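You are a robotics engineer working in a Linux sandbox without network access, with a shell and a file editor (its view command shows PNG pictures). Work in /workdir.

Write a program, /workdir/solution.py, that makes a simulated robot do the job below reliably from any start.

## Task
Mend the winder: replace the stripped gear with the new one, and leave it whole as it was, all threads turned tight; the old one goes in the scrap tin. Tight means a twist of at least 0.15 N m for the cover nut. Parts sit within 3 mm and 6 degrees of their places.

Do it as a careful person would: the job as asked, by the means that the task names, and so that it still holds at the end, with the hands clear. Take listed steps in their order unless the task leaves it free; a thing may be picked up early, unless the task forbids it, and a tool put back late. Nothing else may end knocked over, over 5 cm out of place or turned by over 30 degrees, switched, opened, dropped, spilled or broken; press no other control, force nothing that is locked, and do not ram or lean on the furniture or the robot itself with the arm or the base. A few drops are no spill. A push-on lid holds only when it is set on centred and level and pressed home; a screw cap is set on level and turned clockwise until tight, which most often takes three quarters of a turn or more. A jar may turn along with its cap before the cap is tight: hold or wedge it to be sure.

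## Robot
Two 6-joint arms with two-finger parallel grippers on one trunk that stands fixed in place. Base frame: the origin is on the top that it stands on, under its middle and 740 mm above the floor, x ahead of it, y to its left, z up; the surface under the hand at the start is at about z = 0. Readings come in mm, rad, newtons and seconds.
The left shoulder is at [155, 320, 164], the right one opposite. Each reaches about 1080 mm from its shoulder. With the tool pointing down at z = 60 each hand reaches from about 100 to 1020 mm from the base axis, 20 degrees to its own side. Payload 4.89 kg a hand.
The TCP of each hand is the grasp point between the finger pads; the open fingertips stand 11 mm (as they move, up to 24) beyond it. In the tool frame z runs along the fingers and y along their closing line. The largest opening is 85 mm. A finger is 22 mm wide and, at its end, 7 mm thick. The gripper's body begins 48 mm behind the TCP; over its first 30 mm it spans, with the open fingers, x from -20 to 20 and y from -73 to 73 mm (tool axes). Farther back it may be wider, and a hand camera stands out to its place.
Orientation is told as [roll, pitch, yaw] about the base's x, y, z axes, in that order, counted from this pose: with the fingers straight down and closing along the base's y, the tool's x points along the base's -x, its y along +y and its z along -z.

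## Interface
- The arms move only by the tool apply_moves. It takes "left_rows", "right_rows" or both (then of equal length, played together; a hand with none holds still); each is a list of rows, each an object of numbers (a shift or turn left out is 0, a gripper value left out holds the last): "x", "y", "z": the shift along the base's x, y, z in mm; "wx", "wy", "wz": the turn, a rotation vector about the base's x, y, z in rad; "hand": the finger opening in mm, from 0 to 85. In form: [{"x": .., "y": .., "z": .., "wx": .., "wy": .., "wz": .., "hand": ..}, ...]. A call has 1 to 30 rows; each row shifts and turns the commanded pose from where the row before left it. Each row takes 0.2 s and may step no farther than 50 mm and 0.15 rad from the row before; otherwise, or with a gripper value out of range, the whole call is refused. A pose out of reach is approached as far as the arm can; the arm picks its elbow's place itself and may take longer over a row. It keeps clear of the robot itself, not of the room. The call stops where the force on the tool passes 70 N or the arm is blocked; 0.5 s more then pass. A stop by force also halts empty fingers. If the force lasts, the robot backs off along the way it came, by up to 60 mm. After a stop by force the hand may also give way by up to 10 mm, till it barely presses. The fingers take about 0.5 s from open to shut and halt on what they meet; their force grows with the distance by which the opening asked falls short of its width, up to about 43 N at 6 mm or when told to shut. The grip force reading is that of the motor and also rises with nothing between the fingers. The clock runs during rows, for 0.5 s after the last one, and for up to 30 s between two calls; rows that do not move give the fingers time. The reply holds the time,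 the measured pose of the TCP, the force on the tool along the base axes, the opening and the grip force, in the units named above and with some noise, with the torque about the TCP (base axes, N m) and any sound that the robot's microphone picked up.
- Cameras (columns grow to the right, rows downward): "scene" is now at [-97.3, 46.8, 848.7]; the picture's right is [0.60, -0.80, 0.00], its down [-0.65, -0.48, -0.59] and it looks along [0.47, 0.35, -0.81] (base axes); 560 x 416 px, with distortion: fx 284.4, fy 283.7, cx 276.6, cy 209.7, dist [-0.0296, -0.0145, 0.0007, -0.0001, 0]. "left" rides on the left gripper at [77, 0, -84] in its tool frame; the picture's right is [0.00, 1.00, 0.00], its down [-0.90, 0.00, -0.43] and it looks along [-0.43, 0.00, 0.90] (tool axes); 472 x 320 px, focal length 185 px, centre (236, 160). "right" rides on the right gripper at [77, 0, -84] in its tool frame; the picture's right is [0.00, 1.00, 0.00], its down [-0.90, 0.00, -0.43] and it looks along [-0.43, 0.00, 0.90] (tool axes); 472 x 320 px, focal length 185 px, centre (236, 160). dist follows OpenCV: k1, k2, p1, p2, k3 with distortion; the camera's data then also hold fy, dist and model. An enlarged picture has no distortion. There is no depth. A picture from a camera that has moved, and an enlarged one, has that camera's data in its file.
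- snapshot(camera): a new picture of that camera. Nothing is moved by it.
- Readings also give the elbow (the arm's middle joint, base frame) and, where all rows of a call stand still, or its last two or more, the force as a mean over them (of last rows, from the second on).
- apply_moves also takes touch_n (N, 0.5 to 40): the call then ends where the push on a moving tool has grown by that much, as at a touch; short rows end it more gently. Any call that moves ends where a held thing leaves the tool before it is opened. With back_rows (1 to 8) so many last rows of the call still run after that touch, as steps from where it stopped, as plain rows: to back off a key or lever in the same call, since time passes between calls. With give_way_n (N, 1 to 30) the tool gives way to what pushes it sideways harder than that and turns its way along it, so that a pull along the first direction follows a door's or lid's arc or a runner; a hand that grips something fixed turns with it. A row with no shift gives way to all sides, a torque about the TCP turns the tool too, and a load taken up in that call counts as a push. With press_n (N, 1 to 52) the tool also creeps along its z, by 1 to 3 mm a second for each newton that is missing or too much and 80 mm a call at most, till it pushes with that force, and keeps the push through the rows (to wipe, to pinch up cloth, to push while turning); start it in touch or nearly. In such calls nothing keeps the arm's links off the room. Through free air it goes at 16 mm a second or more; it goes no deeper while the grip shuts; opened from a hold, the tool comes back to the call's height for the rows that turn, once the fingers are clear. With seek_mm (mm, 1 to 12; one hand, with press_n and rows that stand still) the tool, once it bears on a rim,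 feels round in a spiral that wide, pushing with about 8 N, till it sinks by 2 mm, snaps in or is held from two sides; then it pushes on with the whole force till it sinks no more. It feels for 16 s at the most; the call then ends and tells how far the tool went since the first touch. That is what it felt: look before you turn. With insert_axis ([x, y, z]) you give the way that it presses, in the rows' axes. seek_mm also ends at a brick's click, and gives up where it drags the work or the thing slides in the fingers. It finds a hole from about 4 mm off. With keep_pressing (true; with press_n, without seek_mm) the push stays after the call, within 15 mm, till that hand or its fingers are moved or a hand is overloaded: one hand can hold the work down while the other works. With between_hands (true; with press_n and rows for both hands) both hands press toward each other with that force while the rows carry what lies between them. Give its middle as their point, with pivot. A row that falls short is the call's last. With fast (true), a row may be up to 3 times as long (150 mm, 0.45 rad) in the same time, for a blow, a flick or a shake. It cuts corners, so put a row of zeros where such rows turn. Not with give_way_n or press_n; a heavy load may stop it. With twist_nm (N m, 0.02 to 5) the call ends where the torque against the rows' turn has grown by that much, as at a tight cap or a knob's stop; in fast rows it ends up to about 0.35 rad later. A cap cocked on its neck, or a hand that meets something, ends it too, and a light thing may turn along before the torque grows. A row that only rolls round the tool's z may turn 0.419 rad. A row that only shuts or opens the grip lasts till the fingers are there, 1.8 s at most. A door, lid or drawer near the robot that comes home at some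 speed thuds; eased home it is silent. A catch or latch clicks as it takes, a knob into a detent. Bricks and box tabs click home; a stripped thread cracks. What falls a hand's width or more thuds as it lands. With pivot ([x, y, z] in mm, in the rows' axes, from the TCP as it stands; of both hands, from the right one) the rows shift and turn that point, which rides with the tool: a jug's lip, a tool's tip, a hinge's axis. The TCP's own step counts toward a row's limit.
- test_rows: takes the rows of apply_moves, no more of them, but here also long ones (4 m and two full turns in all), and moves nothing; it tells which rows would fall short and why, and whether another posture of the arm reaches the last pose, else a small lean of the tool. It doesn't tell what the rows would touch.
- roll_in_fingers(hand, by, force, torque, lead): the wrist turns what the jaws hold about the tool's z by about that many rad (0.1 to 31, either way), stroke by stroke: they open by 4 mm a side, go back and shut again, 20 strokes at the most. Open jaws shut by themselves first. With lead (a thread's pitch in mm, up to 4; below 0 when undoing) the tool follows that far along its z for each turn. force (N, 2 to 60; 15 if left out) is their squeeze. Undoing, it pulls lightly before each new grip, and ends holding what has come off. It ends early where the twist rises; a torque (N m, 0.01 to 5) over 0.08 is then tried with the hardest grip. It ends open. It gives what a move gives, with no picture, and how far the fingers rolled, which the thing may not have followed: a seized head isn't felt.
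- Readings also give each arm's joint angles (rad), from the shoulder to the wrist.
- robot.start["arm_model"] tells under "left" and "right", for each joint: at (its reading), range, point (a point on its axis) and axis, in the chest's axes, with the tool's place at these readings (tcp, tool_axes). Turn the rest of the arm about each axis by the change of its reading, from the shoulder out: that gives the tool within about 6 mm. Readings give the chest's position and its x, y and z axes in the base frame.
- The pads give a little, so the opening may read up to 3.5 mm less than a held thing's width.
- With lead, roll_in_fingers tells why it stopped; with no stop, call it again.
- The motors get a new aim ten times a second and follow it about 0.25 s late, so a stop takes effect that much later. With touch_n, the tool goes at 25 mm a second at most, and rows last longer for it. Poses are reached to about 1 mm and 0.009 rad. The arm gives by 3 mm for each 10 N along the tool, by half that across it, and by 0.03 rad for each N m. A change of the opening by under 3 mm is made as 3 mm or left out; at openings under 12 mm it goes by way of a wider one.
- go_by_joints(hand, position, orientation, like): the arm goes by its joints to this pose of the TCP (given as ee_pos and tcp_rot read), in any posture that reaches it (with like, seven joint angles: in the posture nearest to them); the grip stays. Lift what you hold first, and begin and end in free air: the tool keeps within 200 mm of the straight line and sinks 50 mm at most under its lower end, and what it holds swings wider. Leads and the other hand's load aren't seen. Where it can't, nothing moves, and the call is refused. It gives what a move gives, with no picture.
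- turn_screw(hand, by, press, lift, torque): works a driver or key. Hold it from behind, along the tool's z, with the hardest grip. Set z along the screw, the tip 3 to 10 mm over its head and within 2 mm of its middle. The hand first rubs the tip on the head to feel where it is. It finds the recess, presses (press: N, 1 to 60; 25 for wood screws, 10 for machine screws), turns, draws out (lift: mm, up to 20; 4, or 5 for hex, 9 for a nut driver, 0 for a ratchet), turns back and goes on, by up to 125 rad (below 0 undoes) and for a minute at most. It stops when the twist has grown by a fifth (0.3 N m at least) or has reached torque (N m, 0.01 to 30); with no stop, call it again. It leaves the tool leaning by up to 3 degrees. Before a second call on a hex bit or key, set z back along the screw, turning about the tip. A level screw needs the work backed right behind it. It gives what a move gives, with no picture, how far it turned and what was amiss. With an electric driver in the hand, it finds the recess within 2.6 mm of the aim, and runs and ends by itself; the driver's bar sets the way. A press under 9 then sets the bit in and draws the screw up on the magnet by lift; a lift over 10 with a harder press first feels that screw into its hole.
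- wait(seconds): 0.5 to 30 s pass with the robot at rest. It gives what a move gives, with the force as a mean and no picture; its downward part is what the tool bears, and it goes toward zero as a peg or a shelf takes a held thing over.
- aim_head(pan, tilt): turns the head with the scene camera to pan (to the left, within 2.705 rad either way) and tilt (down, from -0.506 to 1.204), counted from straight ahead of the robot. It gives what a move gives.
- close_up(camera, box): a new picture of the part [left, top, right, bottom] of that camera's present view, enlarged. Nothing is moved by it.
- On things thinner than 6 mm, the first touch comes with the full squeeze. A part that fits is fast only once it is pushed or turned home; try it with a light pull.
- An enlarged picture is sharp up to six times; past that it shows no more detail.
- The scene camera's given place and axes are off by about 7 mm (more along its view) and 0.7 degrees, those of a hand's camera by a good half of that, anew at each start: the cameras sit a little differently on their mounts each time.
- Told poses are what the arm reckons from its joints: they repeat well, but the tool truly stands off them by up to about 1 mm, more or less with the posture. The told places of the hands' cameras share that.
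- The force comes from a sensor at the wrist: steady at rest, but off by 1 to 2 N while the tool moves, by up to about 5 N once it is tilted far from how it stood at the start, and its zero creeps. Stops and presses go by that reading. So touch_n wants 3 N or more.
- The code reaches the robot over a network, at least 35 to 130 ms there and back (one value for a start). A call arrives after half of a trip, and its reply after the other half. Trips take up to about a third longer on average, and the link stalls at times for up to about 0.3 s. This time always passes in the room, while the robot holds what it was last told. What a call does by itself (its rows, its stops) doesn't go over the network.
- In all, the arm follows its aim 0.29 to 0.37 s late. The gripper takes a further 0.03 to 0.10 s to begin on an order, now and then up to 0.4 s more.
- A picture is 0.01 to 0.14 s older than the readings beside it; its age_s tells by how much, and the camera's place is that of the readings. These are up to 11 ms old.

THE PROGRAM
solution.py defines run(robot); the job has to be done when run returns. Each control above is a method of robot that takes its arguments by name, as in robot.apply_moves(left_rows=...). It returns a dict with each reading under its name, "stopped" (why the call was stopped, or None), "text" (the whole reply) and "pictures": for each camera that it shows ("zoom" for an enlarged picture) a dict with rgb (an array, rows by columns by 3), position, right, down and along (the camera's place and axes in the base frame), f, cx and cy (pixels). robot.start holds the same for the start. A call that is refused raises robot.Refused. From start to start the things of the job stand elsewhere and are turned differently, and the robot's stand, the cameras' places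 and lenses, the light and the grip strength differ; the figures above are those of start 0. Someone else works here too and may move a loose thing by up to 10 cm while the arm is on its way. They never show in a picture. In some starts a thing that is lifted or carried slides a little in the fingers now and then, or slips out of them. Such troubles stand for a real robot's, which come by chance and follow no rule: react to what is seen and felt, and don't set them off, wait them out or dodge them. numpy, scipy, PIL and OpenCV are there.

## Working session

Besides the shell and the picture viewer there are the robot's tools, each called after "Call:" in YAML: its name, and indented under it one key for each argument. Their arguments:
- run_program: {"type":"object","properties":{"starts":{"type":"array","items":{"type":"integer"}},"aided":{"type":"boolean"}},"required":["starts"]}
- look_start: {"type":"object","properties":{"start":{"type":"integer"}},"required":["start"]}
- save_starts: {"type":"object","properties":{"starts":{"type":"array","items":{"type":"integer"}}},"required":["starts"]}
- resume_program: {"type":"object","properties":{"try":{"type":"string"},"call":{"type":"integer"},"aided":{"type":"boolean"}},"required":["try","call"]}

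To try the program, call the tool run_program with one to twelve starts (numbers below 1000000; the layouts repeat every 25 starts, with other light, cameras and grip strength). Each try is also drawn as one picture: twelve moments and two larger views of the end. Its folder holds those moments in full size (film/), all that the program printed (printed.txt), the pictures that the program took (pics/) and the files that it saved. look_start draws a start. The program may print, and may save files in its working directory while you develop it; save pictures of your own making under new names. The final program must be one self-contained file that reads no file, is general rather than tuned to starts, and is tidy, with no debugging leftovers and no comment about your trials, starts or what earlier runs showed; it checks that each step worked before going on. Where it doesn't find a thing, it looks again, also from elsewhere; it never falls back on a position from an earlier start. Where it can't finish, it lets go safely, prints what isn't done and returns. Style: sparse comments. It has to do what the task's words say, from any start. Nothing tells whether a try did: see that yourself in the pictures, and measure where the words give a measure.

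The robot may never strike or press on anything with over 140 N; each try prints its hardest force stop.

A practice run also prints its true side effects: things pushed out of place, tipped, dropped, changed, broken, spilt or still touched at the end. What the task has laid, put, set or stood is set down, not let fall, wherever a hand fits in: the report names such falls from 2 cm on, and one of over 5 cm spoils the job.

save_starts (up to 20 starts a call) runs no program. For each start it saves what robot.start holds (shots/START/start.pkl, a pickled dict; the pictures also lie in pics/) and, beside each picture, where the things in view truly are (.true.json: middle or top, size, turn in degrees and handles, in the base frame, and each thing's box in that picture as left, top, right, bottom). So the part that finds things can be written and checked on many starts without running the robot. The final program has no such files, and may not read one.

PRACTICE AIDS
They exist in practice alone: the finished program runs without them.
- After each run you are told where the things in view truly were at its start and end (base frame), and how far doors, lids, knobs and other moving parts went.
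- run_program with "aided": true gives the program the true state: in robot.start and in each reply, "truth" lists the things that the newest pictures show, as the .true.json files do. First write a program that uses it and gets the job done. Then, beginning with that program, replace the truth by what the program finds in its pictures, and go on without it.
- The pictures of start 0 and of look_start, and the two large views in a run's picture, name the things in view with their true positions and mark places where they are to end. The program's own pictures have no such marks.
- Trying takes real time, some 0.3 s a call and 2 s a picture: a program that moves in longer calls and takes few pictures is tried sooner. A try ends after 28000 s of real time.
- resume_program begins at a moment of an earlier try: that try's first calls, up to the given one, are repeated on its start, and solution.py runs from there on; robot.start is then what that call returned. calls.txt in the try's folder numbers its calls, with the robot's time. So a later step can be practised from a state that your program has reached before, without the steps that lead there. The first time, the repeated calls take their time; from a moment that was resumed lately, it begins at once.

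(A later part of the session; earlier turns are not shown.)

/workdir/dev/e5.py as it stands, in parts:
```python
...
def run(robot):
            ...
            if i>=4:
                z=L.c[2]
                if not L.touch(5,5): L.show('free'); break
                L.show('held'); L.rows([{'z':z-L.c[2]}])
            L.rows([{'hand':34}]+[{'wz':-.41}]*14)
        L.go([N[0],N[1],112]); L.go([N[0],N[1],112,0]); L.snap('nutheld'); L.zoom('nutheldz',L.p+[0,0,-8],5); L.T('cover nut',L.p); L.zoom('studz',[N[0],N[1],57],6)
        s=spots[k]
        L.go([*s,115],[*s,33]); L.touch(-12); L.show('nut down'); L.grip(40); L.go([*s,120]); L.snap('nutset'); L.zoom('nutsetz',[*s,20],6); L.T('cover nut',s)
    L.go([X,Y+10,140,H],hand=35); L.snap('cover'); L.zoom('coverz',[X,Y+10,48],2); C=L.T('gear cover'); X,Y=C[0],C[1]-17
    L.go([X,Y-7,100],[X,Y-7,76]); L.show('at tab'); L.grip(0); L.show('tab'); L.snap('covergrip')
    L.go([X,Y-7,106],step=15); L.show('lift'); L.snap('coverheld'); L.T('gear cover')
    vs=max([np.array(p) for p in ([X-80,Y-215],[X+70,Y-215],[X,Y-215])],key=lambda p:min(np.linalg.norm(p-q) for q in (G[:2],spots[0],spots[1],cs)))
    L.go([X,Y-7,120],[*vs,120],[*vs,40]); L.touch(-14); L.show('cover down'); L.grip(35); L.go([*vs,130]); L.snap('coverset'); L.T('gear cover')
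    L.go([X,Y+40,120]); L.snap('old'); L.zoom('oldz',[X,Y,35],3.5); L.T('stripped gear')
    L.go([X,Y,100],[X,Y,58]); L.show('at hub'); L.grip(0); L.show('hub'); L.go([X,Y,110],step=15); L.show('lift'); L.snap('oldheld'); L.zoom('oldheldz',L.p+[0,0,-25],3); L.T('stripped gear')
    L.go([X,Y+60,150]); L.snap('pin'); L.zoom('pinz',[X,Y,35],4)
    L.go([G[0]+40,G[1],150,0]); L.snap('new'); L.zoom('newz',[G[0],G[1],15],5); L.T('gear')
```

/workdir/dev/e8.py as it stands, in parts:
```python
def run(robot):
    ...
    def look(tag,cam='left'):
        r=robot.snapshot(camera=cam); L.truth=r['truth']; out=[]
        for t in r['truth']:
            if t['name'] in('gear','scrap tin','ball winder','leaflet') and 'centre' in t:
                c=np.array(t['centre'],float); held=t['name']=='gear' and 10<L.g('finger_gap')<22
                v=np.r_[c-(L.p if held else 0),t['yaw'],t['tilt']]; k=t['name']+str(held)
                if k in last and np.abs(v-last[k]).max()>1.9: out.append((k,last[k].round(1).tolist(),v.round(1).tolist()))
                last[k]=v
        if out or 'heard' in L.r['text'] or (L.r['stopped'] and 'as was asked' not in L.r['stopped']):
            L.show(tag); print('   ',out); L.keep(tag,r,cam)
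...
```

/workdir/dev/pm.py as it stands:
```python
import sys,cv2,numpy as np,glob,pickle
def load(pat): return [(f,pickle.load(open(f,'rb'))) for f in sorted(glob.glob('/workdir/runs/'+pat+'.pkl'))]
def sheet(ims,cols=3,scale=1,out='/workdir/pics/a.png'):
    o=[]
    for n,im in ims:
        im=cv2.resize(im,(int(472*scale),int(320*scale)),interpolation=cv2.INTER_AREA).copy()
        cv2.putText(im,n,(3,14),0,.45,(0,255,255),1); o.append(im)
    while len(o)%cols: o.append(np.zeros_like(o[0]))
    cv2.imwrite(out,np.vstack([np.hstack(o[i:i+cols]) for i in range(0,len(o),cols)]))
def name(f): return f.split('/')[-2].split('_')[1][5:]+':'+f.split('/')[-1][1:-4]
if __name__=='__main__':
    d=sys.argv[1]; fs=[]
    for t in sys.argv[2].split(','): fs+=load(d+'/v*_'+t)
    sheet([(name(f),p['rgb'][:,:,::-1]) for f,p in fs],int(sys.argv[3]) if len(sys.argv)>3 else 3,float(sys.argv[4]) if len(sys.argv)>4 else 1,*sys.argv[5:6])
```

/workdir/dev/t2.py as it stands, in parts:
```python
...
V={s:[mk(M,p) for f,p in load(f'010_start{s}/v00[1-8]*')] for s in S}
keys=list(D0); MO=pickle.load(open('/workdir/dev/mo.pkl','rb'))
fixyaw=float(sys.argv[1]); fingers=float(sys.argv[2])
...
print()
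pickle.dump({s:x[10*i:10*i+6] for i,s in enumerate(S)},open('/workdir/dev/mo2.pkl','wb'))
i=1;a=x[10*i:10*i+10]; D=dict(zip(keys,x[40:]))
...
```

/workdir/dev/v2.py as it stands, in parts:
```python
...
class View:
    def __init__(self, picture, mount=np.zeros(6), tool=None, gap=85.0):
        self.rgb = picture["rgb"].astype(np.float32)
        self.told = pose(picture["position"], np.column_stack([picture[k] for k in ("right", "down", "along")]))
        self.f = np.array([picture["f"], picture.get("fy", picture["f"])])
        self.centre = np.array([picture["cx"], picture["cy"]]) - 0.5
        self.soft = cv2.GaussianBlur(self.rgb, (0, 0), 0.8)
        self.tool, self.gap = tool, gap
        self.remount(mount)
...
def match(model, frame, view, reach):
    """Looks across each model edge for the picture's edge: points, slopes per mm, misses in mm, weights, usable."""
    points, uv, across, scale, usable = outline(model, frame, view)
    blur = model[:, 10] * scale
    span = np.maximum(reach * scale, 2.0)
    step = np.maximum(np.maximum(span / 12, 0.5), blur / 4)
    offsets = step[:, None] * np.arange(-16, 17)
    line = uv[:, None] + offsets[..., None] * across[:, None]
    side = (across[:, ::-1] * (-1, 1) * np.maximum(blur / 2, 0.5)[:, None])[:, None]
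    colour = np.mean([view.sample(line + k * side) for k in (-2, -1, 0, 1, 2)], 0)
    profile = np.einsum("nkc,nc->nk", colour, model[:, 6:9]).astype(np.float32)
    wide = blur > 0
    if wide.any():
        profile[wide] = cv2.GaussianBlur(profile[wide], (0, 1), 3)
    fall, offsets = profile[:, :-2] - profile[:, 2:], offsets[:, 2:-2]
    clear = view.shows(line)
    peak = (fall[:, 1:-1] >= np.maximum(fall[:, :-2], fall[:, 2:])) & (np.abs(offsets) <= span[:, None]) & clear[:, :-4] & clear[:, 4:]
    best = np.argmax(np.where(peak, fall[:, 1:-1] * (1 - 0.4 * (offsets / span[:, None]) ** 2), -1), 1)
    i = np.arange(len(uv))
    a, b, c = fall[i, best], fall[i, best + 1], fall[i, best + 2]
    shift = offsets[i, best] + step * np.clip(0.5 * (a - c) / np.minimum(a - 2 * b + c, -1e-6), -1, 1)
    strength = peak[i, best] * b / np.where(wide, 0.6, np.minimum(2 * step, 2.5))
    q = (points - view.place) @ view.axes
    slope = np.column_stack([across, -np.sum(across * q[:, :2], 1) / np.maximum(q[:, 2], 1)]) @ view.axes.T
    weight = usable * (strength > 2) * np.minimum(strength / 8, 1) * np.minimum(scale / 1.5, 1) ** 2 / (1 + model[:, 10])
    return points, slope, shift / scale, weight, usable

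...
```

View /workdir/pics/a.png

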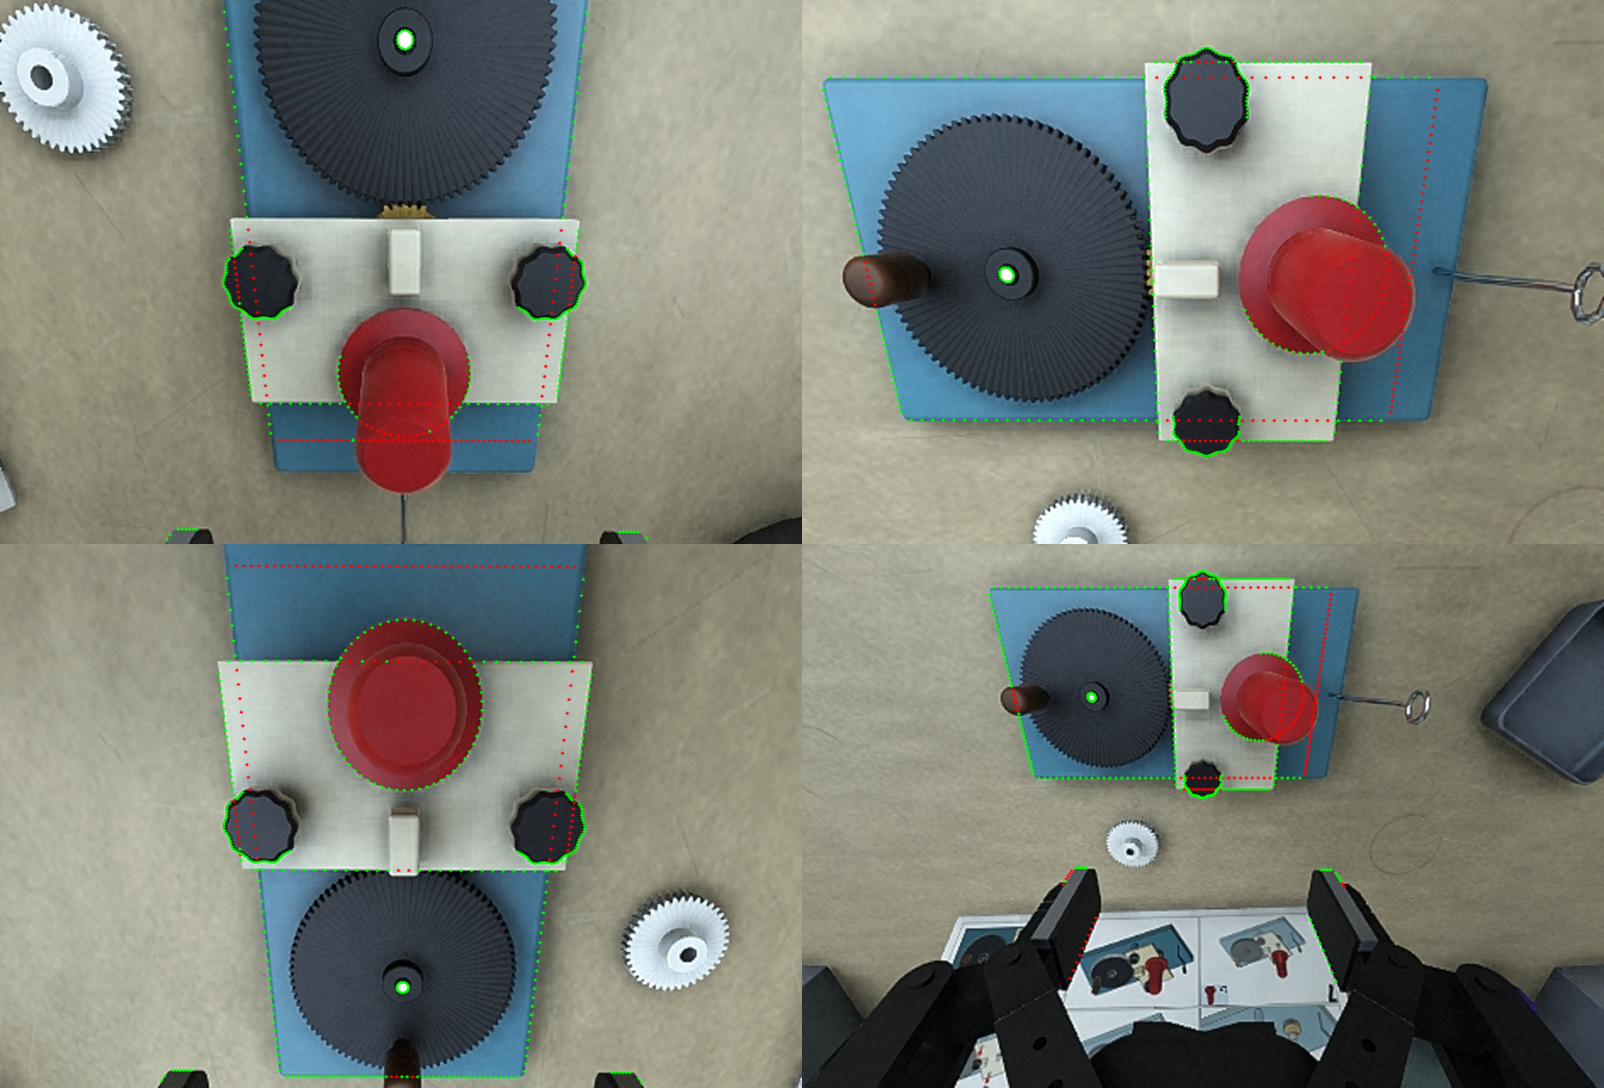

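```bash
cd /workdir; cat > dev/p1.py <<'E'
"""Mends the ball winder: the left hand takes it apart and rebuilds it, the right one holds it down."""
import math
from collections import namedtuple

import cv2
import numpy as np
from scipy.spatial import ConvexHull, cKDTree
from scipy.spatial.transform import Rotation

UP = np.array([0.0, 0.0, 1.0])
DOWN = np.diag([-1.0, 1.0, -1.0])
QUARTER = math.pi / 2


# Frames

def turn(vector):
    return Rotation.from_rotvec(vector).as_matrix()


def pose(place=(0, 0, 0), axes=np.eye(3)):
    frame = np.eye(4)
    frame[:3, :3], frame[:3, 3] = axes, place
    return frame


def flat(x, y, z=0.0, yaw=0.0):
    return pose((x, y, z), turn(UP * yaw))


def put(frame, points):
    return np.asarray(points, float) @ frame[:3, :3].T + frame[:3, 3]


def yaw_of(frame):
    return math.atan2(frame[1, 0] - frame[0, 1], frame[0, 0] + frame[1, 1])


def tilt_of(frame):
    return math.acos(min(1.0, max(-1.0, frame[2, 2])))


# Shapes: edges to look for, and convex blocks that hide things and must not be hit

TEAL, RED, AMBER = (-1, 0.3, 0.7), (1, -1, 0), (1, 0, -1)
LIGHT, DARK, WHITE = (0.3, 0.35, 0.35), (-0.33, -0.33, -0.33), (0, 0.2, 0.8)
Shape = namedtuple("Shape", "edges blocks")


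def edges(points, normals, tint, drop, blur):
    """Rows of: point, outward normal, colour weights, wall height under the point (-1: skip the near side), blur."""
    n = len(points)
    return np.column_stack([points, normals, np.tile(tint, (n, 1)), np.full(n, drop), np.full(n, blur)])


def ring(radius, z, tint, at=(0, 0), drop=0.0, n=60, lobe=0.0, blur=0.0):
    a = np.arange(n) * 2 * np.pi / n
    r = radius + lobe * np.cos(10 * a)
    b = a + np.arctan(10 * lobe * np.sin(10 * a) / r)
    points = np.column_stack([at[0] + r * np.cos(a), at[1] + r * np.sin(a), np.full(n, z)])
    return edges(points, np.column_stack([np.cos(b), np.sin(b), np.zeros(n)]), tint, drop, blur)


def line(a, b, z, normal, tint, drop=0.0, n=30):
    return edges(np.linspace((*a, z), (*b, z), n), np.tile([*normal, 0], (n, 1)), tint, drop, 0.0)


def rectangle(x, y0, y1, z, tint, drop=0.0, n=30, corner=4.0):
    ends = [line((corner - x, y), (x - corner, y), z, (0, out), tint, drop, n) for y, out in ((y0, -1), (y1, 1))]
    sides = [line((out * x, y0 + corner), (out * x, y1 - corner), z, (out, 0), tint, drop, n) for out in (-1, 1)]
    return np.vstack(ends + sides)


def brick(xs, ys, zs):
    return np.array([(x, y, z) for x in xs for y in ys for z in zs], float)


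def drum(radius, z0, z1, at=(0, 0), top=None):
    return np.vstack([ring(radius, z0, DARK, at, n=16)[:, :3], ring(top or radius, z1, DARK, at, n=16)[:, :3]])


def shape(edge_sets, blocks):
    return Shape(np.vstack(edge_sets), blocks)


def fingertip(gap):
    """How far the fingertips stand beyond the TCP."""
    return math.sqrt(57.1 ** 2 - (gap / 2 - 4.9) ** 2) - 32.7


def finger_blocks(gap):
    g, t = gap / 2, fingertip(gap)
    links = [(11, [(g, t), (g + 7, t), (g + 7, t - 39), (g, t - 39)]),
             (8, [(g + 7, t - 10), (g + 12, t - 14), (g + 22, t - 44), (g + 22, t - 56), (g + 2, t - 56), (g + 2, t - 36)]),
             (19.5, [(g + 1, t - 47), (g + 14, t - 45), (g + 14, t - 57), (19, -82), (7, -76)]),
             (12, [(g + 14, t - 43), (g + 27, t - 43), (g + 36, -70), (g + 30, -85), (25, -85)])]
    blocks = [np.array([(x, side * y, z) for x in (-w, w) for y, z in corners]) for w, corners in links for side in (-1, 1)]
    return blocks + [brick((-20, 20), (-36, 36), (-56, -90))]


PAD_FRAME = pose(axes=np.array([[0, 0, 1], [1, 0, 0], [0, 1, 0.0]]))


def pad_edges(gap):
    g, t = gap / 2 + 0.3, fingertip(gap) - 2.1
    return np.vstack([edge for s in (-1, 1) for edge in (
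        line((s * (g + 1.5), t), (s * (g + 5.3), t), 11, (0, 1), DARK, n=6),
        line((s * g, t - 3), (s * g, t - 30), -11, (-s, 0), DARK, n=10),
        line((s * (g + 6.3), t - 2), (s * (g + 6.3), t - 10), 11, (s, 0), DARK, n=6))])


# Vision

MOUNT_SPREAD = np.array([0.012, 0.012, 0.012, 5, 5, 6])


class View:
    """A picture with its camera; `roof` holds, for each pixel, the height under which things are hidden."""

    def __init__(self, picture, mount=np.zeros(6), tool=None, gap=85.0):
        self.rgb = picture["rgb"].astype(np.float32)
        self.soft = cv2.GaussianBlur(self.rgb, (0, 0), 0.8)
        self.told = pose(picture["position"], np.column_stack([picture[k] for k in ("right", "down", "along")]))
        self.f = np.array([picture["f"], picture.get("fy", picture["f"])])
        self.centre = np.array([picture["cx"], picture["cy"]]) - 0.5
        self.tool, self.gap = tool, gap
        self.remount(mount)

    def remount(self, mount):
        frame = self.told @ pose(mount[3:], turn(mount[:3]))
        self.place, self.axes = frame[:3, 3], frame[:3, :3]
        self.open = np.full(self.rgb.shape[:2], -99, np.float32)
        self.roof = self.open.copy()
        if self.tool is not None:
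            for block in finger_blocks(self.gap):
                self.paint(self.roof, put(self.tool, block), 999)

    def paint(self, canvas, points, value):
        if np.min((points - self.place) @ self.axes[:, 2]) > 1:
            corners = np.clip(self.project(points), -9000, 9000).round().astype(np.int32)
            cv2.fillConvexPoly(canvas, cv2.convexHull(corners), float(value))

    def roof_with(self, blocks):
        roof = self.open.copy()
        for block in sorted(blocks, key=lambda b: b[:, 2].min()):
            self.paint(roof, block, block[:, 2].min())
        return np.maximum(roof, self.roof)

    def project(self, points):
        q = (points - self.place) @ self.axes
        return q[..., :2] / np.maximum(q[..., 2:], 1.0) * self.f + self.centre

    def hit(self, pixels, z):
        q = (np.asarray(pixels, float) - self.centre) / self.f
        ray = np.concatenate([q, np.ones_like(q[..., :1])], -1) @ self.axes.T
        return self.place + ray * (z - self.place[2]) / np.minimum(ray[..., 2:], -1e-3)


def sample(image, pixels, border=None):
    p = pixels.astype(np.float32)
    if border is None:
        return cv2.remap(image, p[..., 0], p[..., 1], cv2.INTER_LINEAR, borderMode=cv2.BORDER_REPLICATE)
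    return cv2.remap(image, p[..., 0], p[..., 1], cv2.INTER_NEAREST, borderValue=border)


def outline(model, frame, view):
    """The edge points as this view sees them: world points, pixels, outward pixel normals, px per mm, usable."""
    points, normals, drop = put(frame, model[:, :3]), model[:, 3:6] @ frame[:3, :3].T, model[:, 9]
    facing = np.sum((view.place - points) * normals, 1) > 0
    points = points - np.outer(facing * np.maximum(drop, 0), frame[:3, 2])
    uv = view.project(points)
    along = view.project(points + np.cross(frame[:3, 2], normals) * 0.2) - uv
    across = along[:, ::-1] * (1, -1) / (np.linalg.norm(along, axis=1, keepdims=True) + 1e-9)
    across *= np.sign(np.sum((view.project(points + normals * 0.2) - uv) * across, 1))[:, None]
    scale = view.f[0] / np.maximum((points - view.place) @ view.axes[:, 2], 1)
    return points, uv, across, scale, ~(facing & (drop < 0))


def match(model, frame, view, roof, reach):
    """Looks across each model edge for the picture's edge: points, slopes, misses in mm, weights, in sight."""
    points, uv, across, scale, usable = outline(model, frame, view)
    blur = model[:, 10] * scale
    wide = blur > 0
    span = np.maximum(reach * scale, 2.0)
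    step = np.maximum(np.maximum(span / 12, 0.5), blur / 4)
    offsets = step[:, None] * np.arange(-16, 17)
    probe = uv[:, None] + offsets[..., None] * across[:, None]
    side = (across[:, ::-1] * (-1, 1) * np.maximum(blur / 2, 0.5)[:, None])[:, None]
    colour = np.mean([sample(view.soft, probe + k * side) for k in (-2, -1, 0, 1, 2)], 0)
    profile = np.einsum("nkc,nc->nk", colour, model[:, 6:9]).astype(np.float32)
    if wide.any():
        profile[wide] = cv2.GaussianBlur(profile[wide], (0, 1), 3)
    level = put(frame, model[:, :3])[:, 2:] - 1
    beside = uv[:, None] + ((2 + scale * 0.7 + blur)[:, None] * (-1, 0, 1))[..., None] * across[:, None]
    usable &= (sample(roof, beside, 999) < level).all(1)
    clear = sample(roof, probe, 999) < level
    fall, offsets = profile[:, :-2] - profile[:, 2:], offsets[:, 2:-2]
    peak = fall[:, 1:-1] >= np.maximum(fall[:, :-2], fall[:, 2:])
    peak &= (np.abs(offsets) <= span[:, None]) & clear[:, :-4] & clear[:, 4:]
    best = np.argmax(np.where(peak, fall[:, 1:-1] * (1 - 0.4 * (offsets / span[:, None]) ** 2), -1), 1)
    i = np.arange(len(uv))
    a, b, c = fall[i, best], fall[i, best + 1], fall[i, best + 2]
    shift = offsets[i, best] + step * np.clip(0.5 * (a - c) / np.minimum(a - 2 * b + c, -1e-6), -1, 1)
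    strength = peak[i, best] * b / np.where(wide, 0.6, np.minimum(2 * step, 2.5))
    q = (points - view.place) @ view.axes
    slope = np.column_stack([across, -np.sum(across * q[:, :2], 1) / np.maximum(q[:, 2], 1)]) @ view.axes.T
    weight = usable * (strength > 2) * np.minimum(strength / 8, 1) * np.minimum(scale / 1.5, 1) ** 2 / (1 + model[:, 10])
    return points, slope, shift / scale, weight, usable


def fit(form, frame, views, spread, reaches, others=(), mount=None):
    """Moves the frame within `spread` (mm and rad, own axes), and the camera mount if given, till the edges agree.

    Returns the frame, the share of the edges in sight that were found, and the share that is in sight."""
    moved = np.zeros(12) if mount is None else np.r_[np.zeros(6), mount]
    prior = 1 / np.maximum(np.r_[spread, MOUNT_SPREAD * (mount is not None)], 1e-6) ** 2
    for reach in reaches:
        rows, blocks = [], [put(frame, block) for block in form.blocks] + list(others)
        for view in views:
            sights = [(form.edges, frame, view.roof_with(blocks), 1)]
            if mount is not None:
                sights.append((pad_edges(view.gap), view.tool @ PAD_FRAME, view.open, 0))
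            for model, at, roof, own in sights:
                points, slope, miss, weight, usable = match(model, at, view, roof, reach)
                of_frame = np.hstack([slope @ at[:3, :3], np.cross(points - at[:3, 3], slope) @ at[:3, :3]])
                of_camera = -np.hstack([np.cross(points - view.place, slope) @ view.axes, slope @ view.axes])
                rows.append((np.hstack([of_frame * own, of_camera]), miss, weight, usable))
        slopes, miss, weight, seen = map(np.concatenate, zip(*rows))
        step = np.zeros(12)
        for width in (reach, reach / 2, reach / 3, reach / 4):
            w = weight / (1 + ((miss - slopes @ step) / width) ** 2) ** 2 / max(0.7, reach / 3) ** 2
            step = np.linalg.solve((slopes.T * w) @ slopes + np.diag(prior), (slopes.T * w) @ miss - prior * moved)
        moved += step
        frame = frame @ pose(step[:3], turn(step[3:6]))
        if mount is not None:
            mount[:] = moved[6:]
            for view in views:
                view.remount(mount)
    found = (weight > 0) & (np.abs(miss - slopes @ step) < 0.6 * reaches[-1])
    return frame, found.sum() / max(seen.sum(), 1), seen.mean()
E
cat > dev/dv.py <<'E'
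import sys; sys.path.insert(0,'/workdir/dev')
from pm import *
import numpy as np, cv2
from scipy.spatial.transform import Rotation
np.set_printoptions(precision=2,suppress=True,linewidth=200)
def mk(M,p,mount=np.zeros(6)):
    v=M.View(p,mount,M.pose(p['tcp'],Rotation.from_euler('xyz',p['rpy']).as_matrix()@M.DOWN),float(p['gap'])); v.p=p; return v
def draw(M,v,items,reach=1.2,mask=True,others=()):
    im=cv2.resize(v.rgb[:,:,::-1].astype(np.uint8),None,fx=2,fy=2,interpolation=cv2.INTER_CUBIC)
    roof=v.roof_with([M.put(f,b) for m,f in items for b in m.blocks]+list(others))
    if mask:
        e=cv2.resize(roof,None,fx=2,fy=2,interpolation=cv2.INTER_NEAREST); im[cv2.dilate(e,np.ones((2,2)))-e>.5]=(255,0,255)
    for m,f in items:
        pts,sl,miss,w,us=M.match(m.edges,f,v,roof,reach)
        for u,o,s in zip(v.project(pts),(w>0)&(abs(miss)<.6*reach),us):
            if s: cv2.circle(im,(int((u[0]*2+.5)*16),int((u[1]*2+.5)*16)),24,(0,255,0) if o else (0,0,255),-1,cv2.LINE_AA,4)
    return im
def tr(p,name,near=None):
    ts=[t for t in p['truth'] if t['name']==name and 'centre' in t]
    if not ts: return None
    return ts[0] if near is None else min(ts,key=lambda t:np.linalg.norm(np.array(t['centre'])[:2]-near[:2]))
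def dimfit(M,form,D0,inst,fixed=(),reaches=(4,3,2,2,1.5,1.5,1.2,1.2),sd=1.5):
    """inst: [frame, views, spread, others]"""
    keys=[k for k in D0 if k not in fixed]; D=dict(D0); n=len(inst); x=np.zeros(6*n+len(keys))
    sig=np.maximum(np.r_[np.concatenate([i[2] for i in inst]),np.full(len(keys),sd)],1e-6)
    for reach in reaches:
        J=[];E=[];W=[];U=[]; F=form(D); Fs=[form(dict(D,**{k:D[k]+.01})) for k in keys]
        for i,(fr,views,_,oth) in enumerate(inst):
            for v in views:
                pts,sl,miss,w,us=M.match(F.edges,fr,v,v.roof_with([M.put(fr,b) for b in F.blocks]+list(oth)),reach); j=np.zeros((len(pts),len(x)))
                j[:,6*i:6*i+6]=np.hstack([sl@fr[:3,:3],np.cross(pts-fr[:3,3],sl)@fr[:3,:3]])
                for k,G in enumerate(Fs): j[:,6*n+k]=np.sum((M.outline(G.edges,fr,v)[0]-pts).clip(-.02,.02)*sl,1)*100
                J.append(j);E.append(miss);W.append(w);U.append(us)
        J,E,W,U=map(np.concatenate,(J,E,W,U)); st=np.zeros(len(x))
        for wd in (reach,reach/2,reach/3,reach/4):
            w=W/(1+((E-J@st)/wd)**2)**2/.5
            st=np.linalg.solve((J.T*w)@J+np.diag(sig**-2),(J.T*w)@E-x/sig**2)
        x+=st
        for i in range(n): inst[i][0]=inst[i][0]@M.pose(st[6*i:6*i+3],M.turn(st[6*i+3:6*i+6]))
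        for k,key in enumerate(keys): D[key]+=st[6*n+k]
    r=E-J@st; print({k:round(float(v),2) for k,v in D.items()},'med %.2f found %.2f'%(np.median(abs(r[W>0])),((W>0)&(abs(r)<.7)).sum()/U.sum()))
    return D
E
cat > dev/t3.py <<'E'
from dv import *; import p1 as M; from p1 import *
S={0:(310,250),1:(310,200),2:(260,250),4:(310,200)}; MO=pickle.load(open('/workdir/dev/mo2.pkl','rb'))
def vs(s,*tags): return [mk(M,p,MO[s]) for t in tags for f,p in load(f'010_start{s}/v*_{t}')]
FL=[5,5,.3,0,0,.1]; ims=[]
def base(D): return shape([rectangle(D['x'],D['y0'],D['y1'],D['z'],TEAL,D['d'],45),ring(D['pr'],D['pz'],LIGHT,(0,-80),n=16),ring(D['wr'],D['wz'],(0,-.4,-.6),(0,-80),D['wd'],blur=1.3),ring(D['ar'],D['az'],AMBER,n=40)],
   [brick((-69.5,69.5),(-149.5,109.5),(0,17)),drum(54.5,20,30,(0,-80)),drum(9.5,30,41,(0,-80)),drum(9,32,72,(0,-122)),drum(3.5,21,40),drum(14.5,20,31,(0,40)),drum(7,31,40,(0,40)),drum(5,31,66,(0,40))]+[b for x in(-54,54) for b in(drum(8,18,43,(x,0)),drum(4,43,57,(x,0)))]
   +[np.vstack([drum(2,18,19,(0,87)),drum(2,100,105,(0,105))]),drum(9,103,111,(0,113))])
D=dict(x=69.3,y0=-149.3,y1=109.5,z=16.2,d=16,pr=2.8,pz=40.3,wr=53,wz=30,wd=10,ar=7,az=20)
inst=[[flat(*S[s]),vs(s,'pin','pinz'),FL,[]] for s in (0,1,4)]+[[flat(*S[s]),vs(s,'cal?','cal?z'),FL,[put(flat(*S[s]),b) for b in (brick((-68,68),(-21,56),(43,48)),drum(18,57,130,(0,40)),drum(28,52,57,(0,40)),drum(14,48,68,(54,0)),drum(14,48,68,(-54,0)))]] for s in S]
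D=dimfit(M,base,D,inst); print([np.r_[i[0][:3,3],yaw_of(i[0])*57.3].round(2).tolist() for i in inst])
for i,k in((1,0),(1,1),(4,3)): ims.append(('',draw(M,inst[i][1][k],[(base(D),inst[i][0])],others=inst[i][3])))
def gear(tint): return lambda D: shape([ring(D['r'],D['z'],tint,drop=D['d'],blur=1.8),ring(D['br'],D['bz'],DARK,n=30)],[drum(24.5,0,10),drum(9.4,11.5,22)])
inst=[]
for s in S:
    V=vs(s,'new','newz'); t=tr(V[0].p,'gear')
    if t: inst.append([flat(*t['centre'][:2]),V,[5,5,.3,0,0,0],[]]); print(t['centre'],end='')
G=dimfit(M,gear(WHITE),dict(r=23.2,z=10,d=10,br=4,bz=22),inst,fixed=('d',)); print([i[0][:3,3].round(2).tolist() for i in inst])
ims.append(('',draw(M,inst[1][1][1],[(gear(WHITE)(G),inst[1][0])])))
inst=[[flat(*S[s],20),vs(s,'old','oldz'),[5,5,.3,0,0,0],[]] for s in (0,1,4)]
G=dimfit(M,gear(AMBER),dict(r=23.2,z=10,d=10,br=4,bz=22),inst,fixed=('d',)); print([i[0][:3,3].round(2).tolist() for i in inst])
ims.append(('',draw(M,inst[1][1][1],[(gear(AMBER)(G),inst[1][0])])))
def cover(D): return shape([rectangle(D['x'],D['y0'],D['y1'],D['z'],LIGHT,D['d'])]+[ring(D['hr'],D['z'],DARK,(x*D['hx'],D['hy']),n=20) for x in(-1,1)]+[ring(D['sr'],D['z'],DARK,(0,D['sy']),n=20)],[brick((-68,68),(-21,56),(0,5)),brick((-6,6),(-18,5),(5,23))])
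inst=[]
for s in (0,1,4):
    V=vs(s,'coverset'); t=tr(V[0].p,'gear cover'); inst.append([flat(t['centre'][0],t['centre'][1]-17.5),V,FL,[]])
    V=vs(s,'coverheld'); t=tr(V[0].p,'gear cover'); inst.append([flat(t['centre'][0],t['centre'][1]-17.5,t['centre'][2]-11.5),V,[5,5,.5,.01,.01,.1],[]])
C=dimfit(M,cover,dict(x=67.8,y0=-21,y1=55.8,z=5,d=5,hr=5.5,hx=54,hy=0,sr=8,sy=40),inst,fixed=('y0','z')); print([i[0][:3,3].round(2).tolist() for i in inst])
for i in(2,3): ims.append(('',draw(M,inst[i][1][0],[(cover(C),inst[i][0])])))
def core(D): return shape([ring(D['r'],D['z'],RED,drop=D['d']),ring(D['tr'],D['tz'],RED,drop=-1)],[drum(28,0,5),drum(19,6,78,top=15.5)])
inst=[[flat(S[s][0],S[s][1]+40,52),vs(s,'cal?','cal?z'),[5,5,.3,0,0,0],[]] for s in S]
K=dimfit(M,core,dict(r=27.7,z=4.4,d=4,tr=15.5,tz=77),inst); print([i[0][:3,3].round(2).tolist() for i in inst])
ims.append(('',draw(M,inst[1][1][4],[(core(K),inst[1][0])])))
def tin(D): return shape([rectangle(D['x'],-D['y'],D['y'],D['z'],DARK,-1,corner=14)],[brick((-60,60),(-50,50),(0,24))])
inst=[]
for s in S:
    V=vs(s,'survey?','cal0','cal1'); t=tr(V[0].p,'scrap tin'); inst.append([flat(*t['centre'][:2],0,np.radians(t['yaw'])),V,FL,[]])
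K=dimfit(M,tin,dict(x=59,y=49,z=23),inst); print([i[0][:3,3].round(2).tolist() for i in inst])
ims.append(('',draw(M,inst[1][1][3],[(tin(K),inst[1][0])])))
sheet(ims,3,1.15)
E
python3 dev/t3.py
```

```text
{'x': 69.17, 'y0': -149.22, 'y1': 108.66, 'z': 16.28, 'd': 16.0, 'pr': 2.78, 'pz': 40.75, 'wr': 55.8, 'wz': 28.19, 'wd': 10.05, 'ar': 8.0, 'az': 19.59} med 0.12 found 0.95
[[310.03, 250.29, 0.04, 0.29], [310.08, 200.29, -0.09, 0.07], [310.09, 199.95, 0.02, 0.06], [310.08, 250.06, 0.07, 0.19], [310.2, 200.11, -0.06, 0.11], [260.29, 249.85, -0.03, 0.09], [310.07, 200.08, -0.0, 0.05]]
[363.0, 36.0, 11.0][452.0, 129.0, 11.0][387.0, 176.0, 11.0][149.0, 106.0, 11.0]{'r': 24.89, 'z': 10.05, 'd': 10.0, 'br': 4.12, 'bz': 22.17} med 0.21 found 0.88
[[363.63, 35.74, 0.01], [452.47, 129.37, -0.0], [387.58, 175.3, -0.0], [148.67, 105.52, 0.0]]
{'r': 25.0, 'z': 10.65, 'd': 10.0, 'br': 4.17, 'bz': 21.56} med 0.14 found 0.70
[[310.1, 250.15, 20.01], [310.26, 199.93, 20.01], [310.11, 199.61, 19.99]]
{'x': 67.81, 'y0': -21.0, 'y1': 54.61, 'z': 5.0, 'd': 4.86, 'hr': 4.58, 'hx': 53.92, 'hy': -0.5, 'sr': 6.85, 'sy': 38.83} med 0.13 found 0.93
[[229.08, 42.6, -0.01], [309.07, 250.18, 73.31], [229.41, -6.54, -0.07], [309.67, 200.9, 72.38], [230.25, -6.63, 0.04], [310.26, 200.45, 72.87]]
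{'r': 27.73, 'z': 4.17, 'd': 2.97, 'tr': 14.87, 'tz': 72.92} med 0.15 found 0.82
[[310.05, 289.88, 52.08], [310.19, 239.98, 51.84], [260.27, 289.81, 51.92], [310.03, 239.87, 52.0]]
{'x': 58.7, 'y': 47.46, 'z': 23.55} med 0.31 found 0.76
[[344.84, 542.3, 0.01], [314.16, 505.25, 0.0], [354.17, 491.96, -0.01], [228.46, 449.62, 0.01]]
```

View /workdir/pics/a.png

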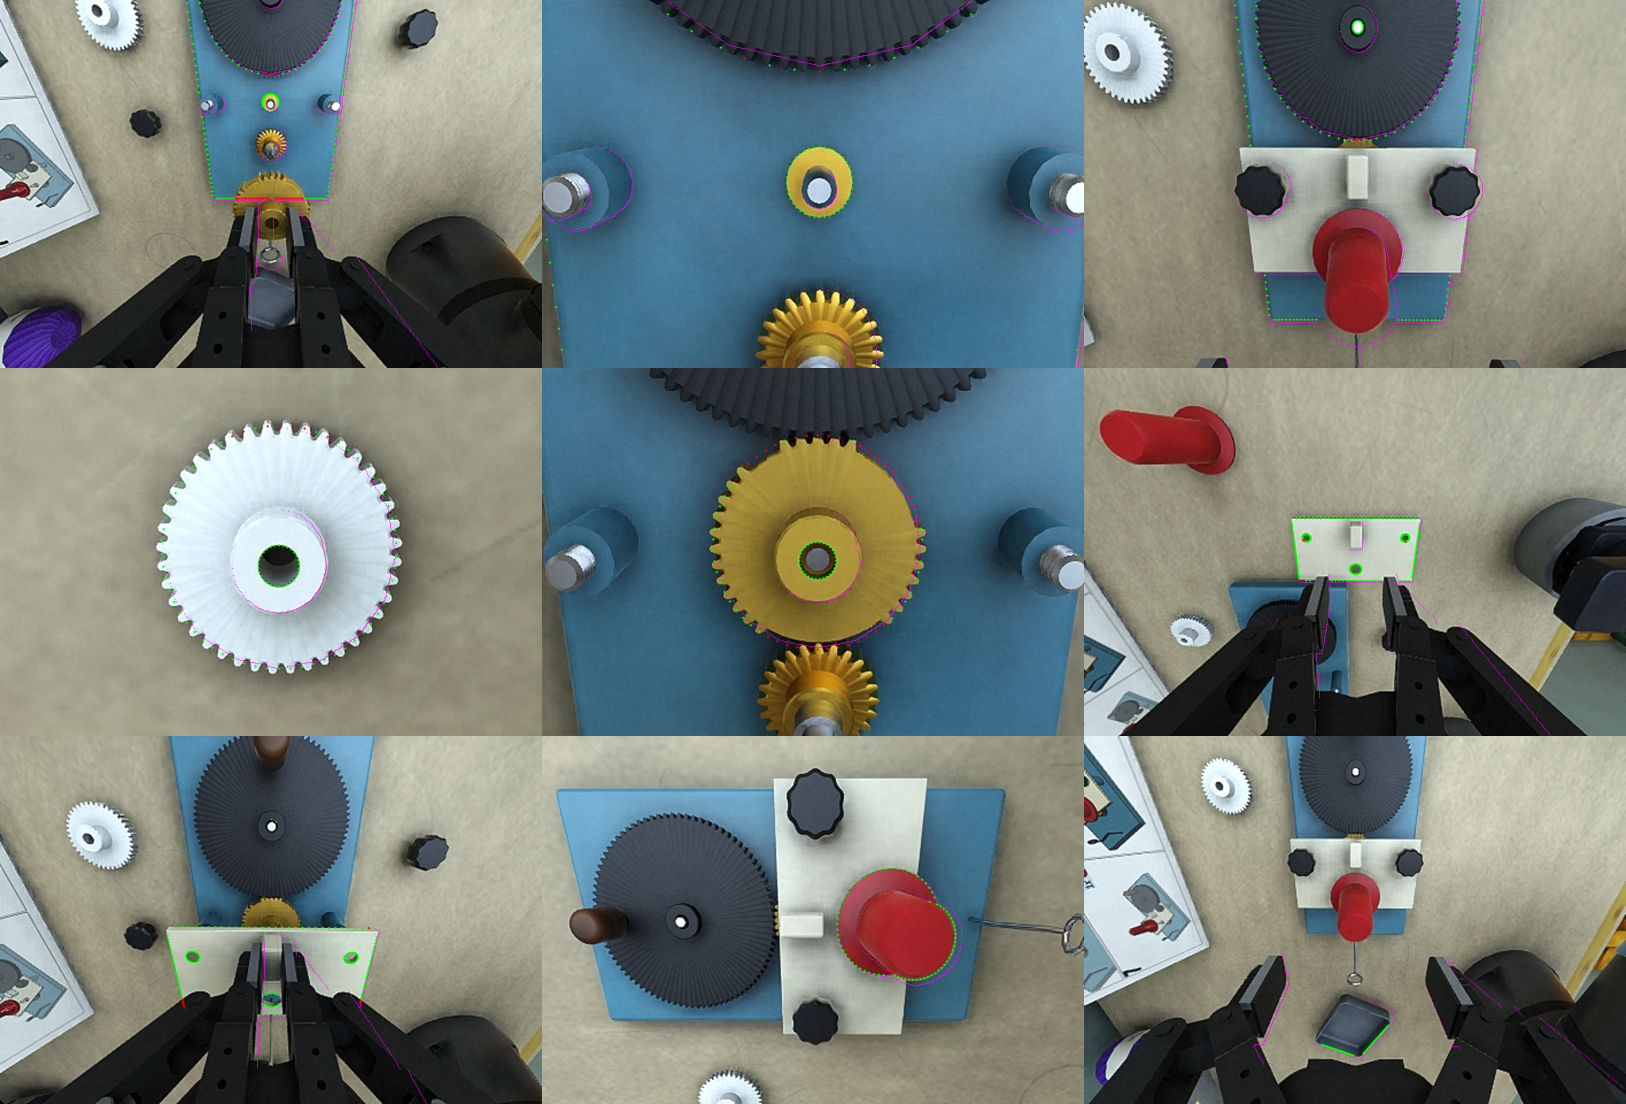

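```bash
cd /workdir; cat > dev/t4.py <<'E'
from dv import *
import glob
ims=[]
for s in range(25):
    st=pickle.load(open(f'/workdir/shots/{s}/start.pkl','rb')); ims.append((str(s),st['pictures']['right']['rgb'][:,:,::-1]))
sheet(ims,5,.66)
print(st['pictures']['scene'].keys(), [k for k in st])
E
python3 dev/t4.py; ls runs/013_start25/pics | head -5
```

```text
dict_keys(['position', 'right', 'down', 'along', 'f', 'cx', 'cy', 'fy', 'dist', 'model', 'age_s', 'rgb']) ['stopped', 'text', 'clock', 'left_ee_pos', 'left_tcp_rot', 'left_force', 'left_moment', 'left_finger_gap', 'left_grasp_force', 'left_joint angles', 'left_elbow', 'right_ee_pos', 'right_tcp_rot', 'right_force', 'right_moment', 'right_finger_gap', 'right_grasp_force', 'right_joint angles', 'right_elbow', 'chest position', 'chest axes', 'head pan, tilt', 'pictures', 'arm_model']
000_left.json
000_left.png
000_right.json
000_right.png
000_scene.json
```

View /workdir/pics/a.png

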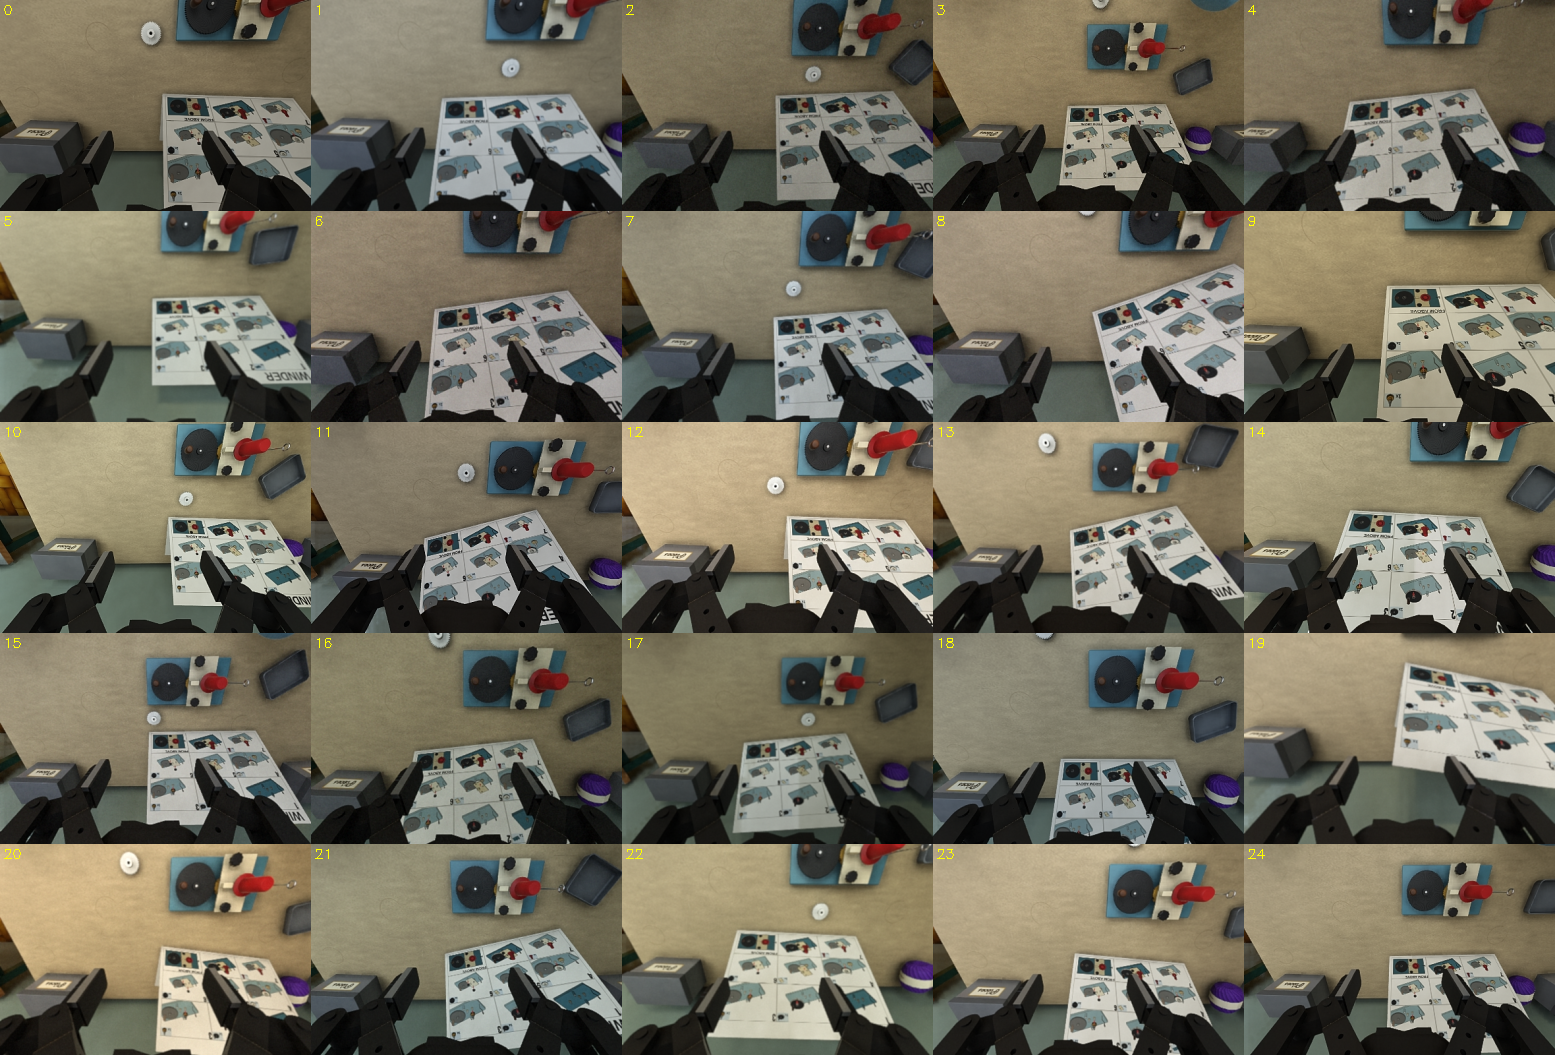

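```bash
cd /workdir; df -h . | tail -1; du -sh runs; ls runs/010_start1/pics | sed -n 1,24p | tr '\n' ' '; cat runs/010_start1/pics/$(ls runs/010_start1/pics | grep json | sed -n 8p); echo; sed -n 1,12p runs/010_start1/calls.txt; python3 - <<'E'
import pickle
st=pickle.load(open('shots/3/start.pkl','rb'))
import json
print(json.dumps(st['arm_model']['left'])[:1200])
print([round(pickle.load(open(f'shots/{s}/start.pkl','rb'))['pictures']['left']['f']) for s in range(25)])
print([pickle.load(open(f'shots/{s}/start.pkl','rb'))['arm_model']['left']['joints'][0]['point'] for s in range(0,25,4)] if 'joints' in st['arm_model']['left'] else '')
E
cat runs/012_start24/printed.txt | head -3 | cut -c1-400; grep -h "heard\|left the tool" runs/01*/printed.txt | cut -c100-330 | sort | uniq | head
```

```text
/dev/vda        252G  1.8G   80G   3% /
356M	runs
000_left.json 000_left.png 000_right.json 000_right.png 000_scene.json 000_scene.png 004_left.json 004_left.png 007_left.json 007_left.png 009_left.json 009_left.png 010_zoom.json 010_zoom.png 012_left.json 012_left.png 014_zoom.json 014_zoom.png 016_left.json 016_left.png 017_zoom.json 017_zoom.png 026_left.json 026_left.png {"position": [293.9, 200.9, 275.1], "right": [0.0052, 1.0, 0.0028], "down": [0.9035, -0.0059, 0.4286], "along": [0.4286, 0.0003, -0.9035], "f": 185.2, "cx": 236.0, "cy": 160.0, "age_s": 0.029}
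1 1.7 s apply_moves
2 4.6 s apply_moves
3 4.7 s snapshot
4 7.7 s apply_moves
5 7.8 s snapshot
6 9.5 s apply_moves
7 9.6 s snapshot
8 9.7 s close_up
9 12.6 s apply_moves
10 12.7 s snapshot
11 12.8 s close_up
12 15.8 s apply_moves
{"at": [-0.81873, -0.39985, 0.00017, 1.85616, 1.45526, 1.57062, -0.81891], "range": [[-2.96706, 2.96706], [-1.65806, 1.95477], [0.0, 0.0], [0.03491, 2.86234], [-1.15192, 4.76475], [-2.96706, 2.96706], [-3.05433, 3.05433]], "point": [[60.0, 420.0, 0.0], [160.8, 325.7, 0.0], [160.8, 325.7, 0.0], [-47.9, 294.4, 391.5], [218.1, 578.8, 436.3], [310.9, 492.0, 436.3], [379.1, 565.0, 336.2]], "axis": [[0.0, 0.0, -1.0], [-0.7302, 0.6832, 0.0], [0.0, 0.0, 0.0], [-0.7302, 0.6832, 0.0], [0.7302, -0.6832, 0.0], [0.6832, 0.7302, -0.0011], [0.0006, 0.0009, 1.0]], "slides": [false, false, false, false, false, false, false], "tcp": [379.1, 564.8, 194.1], "tool_axes": [[-1.0, 0.0002, 0.0006], [0.0002, 1.0, -0.0009], [-0.0006, -0.0009, -1.0]]}
[185, 185, 185, 185, 185, 185, 185, 185, 185, 185, 185, 185, 185, 185, 185, 185, 185, 185, 185, 185, 185, 185, 185, 185, 185]

(228, 450, 40) left hand would fall short: row 3, 4 (row 3: the arm would meet the robot's body; short by 30.0 mm and 0.0 rad; no clear posture reaches the last pose from here; it does with the tool turned by [0.017, 0.262, 0.0] rad about the base axes)
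(250, 402, 40) left hand would fall short: row 3, 4 (row 3: the arm would meet the robot's body; short by 3.0 mm and 0.0 rad; no clear posture reaches the last pose from here; it does with the tool turned by [-0.175, 0.192, 0.0] rad about the base axes)
(82, 195, 36) left hand would fall short: row 4 (row 4: the arm would meet the robot's body; short by 17.0 mm and 0.0 rad; no clear posture reaches the last pose from here; it does with the tool turned by [0.0, 0.262, 0.0] rad about the base axes)
.01 gap 33.1 43.4  ['heard: pop']
01 gap 33.2 57.7  ['heard: pop']
6] Mz -0.02 gap 0.0 22.2 row 1 (left): the held thing left the tool; the commanded pose is now the  
Mz 0.0 gap 33.1 43.1  ['heard: pop']
z -0.02 gap 33.3 45.8  ['heard: pop']
```

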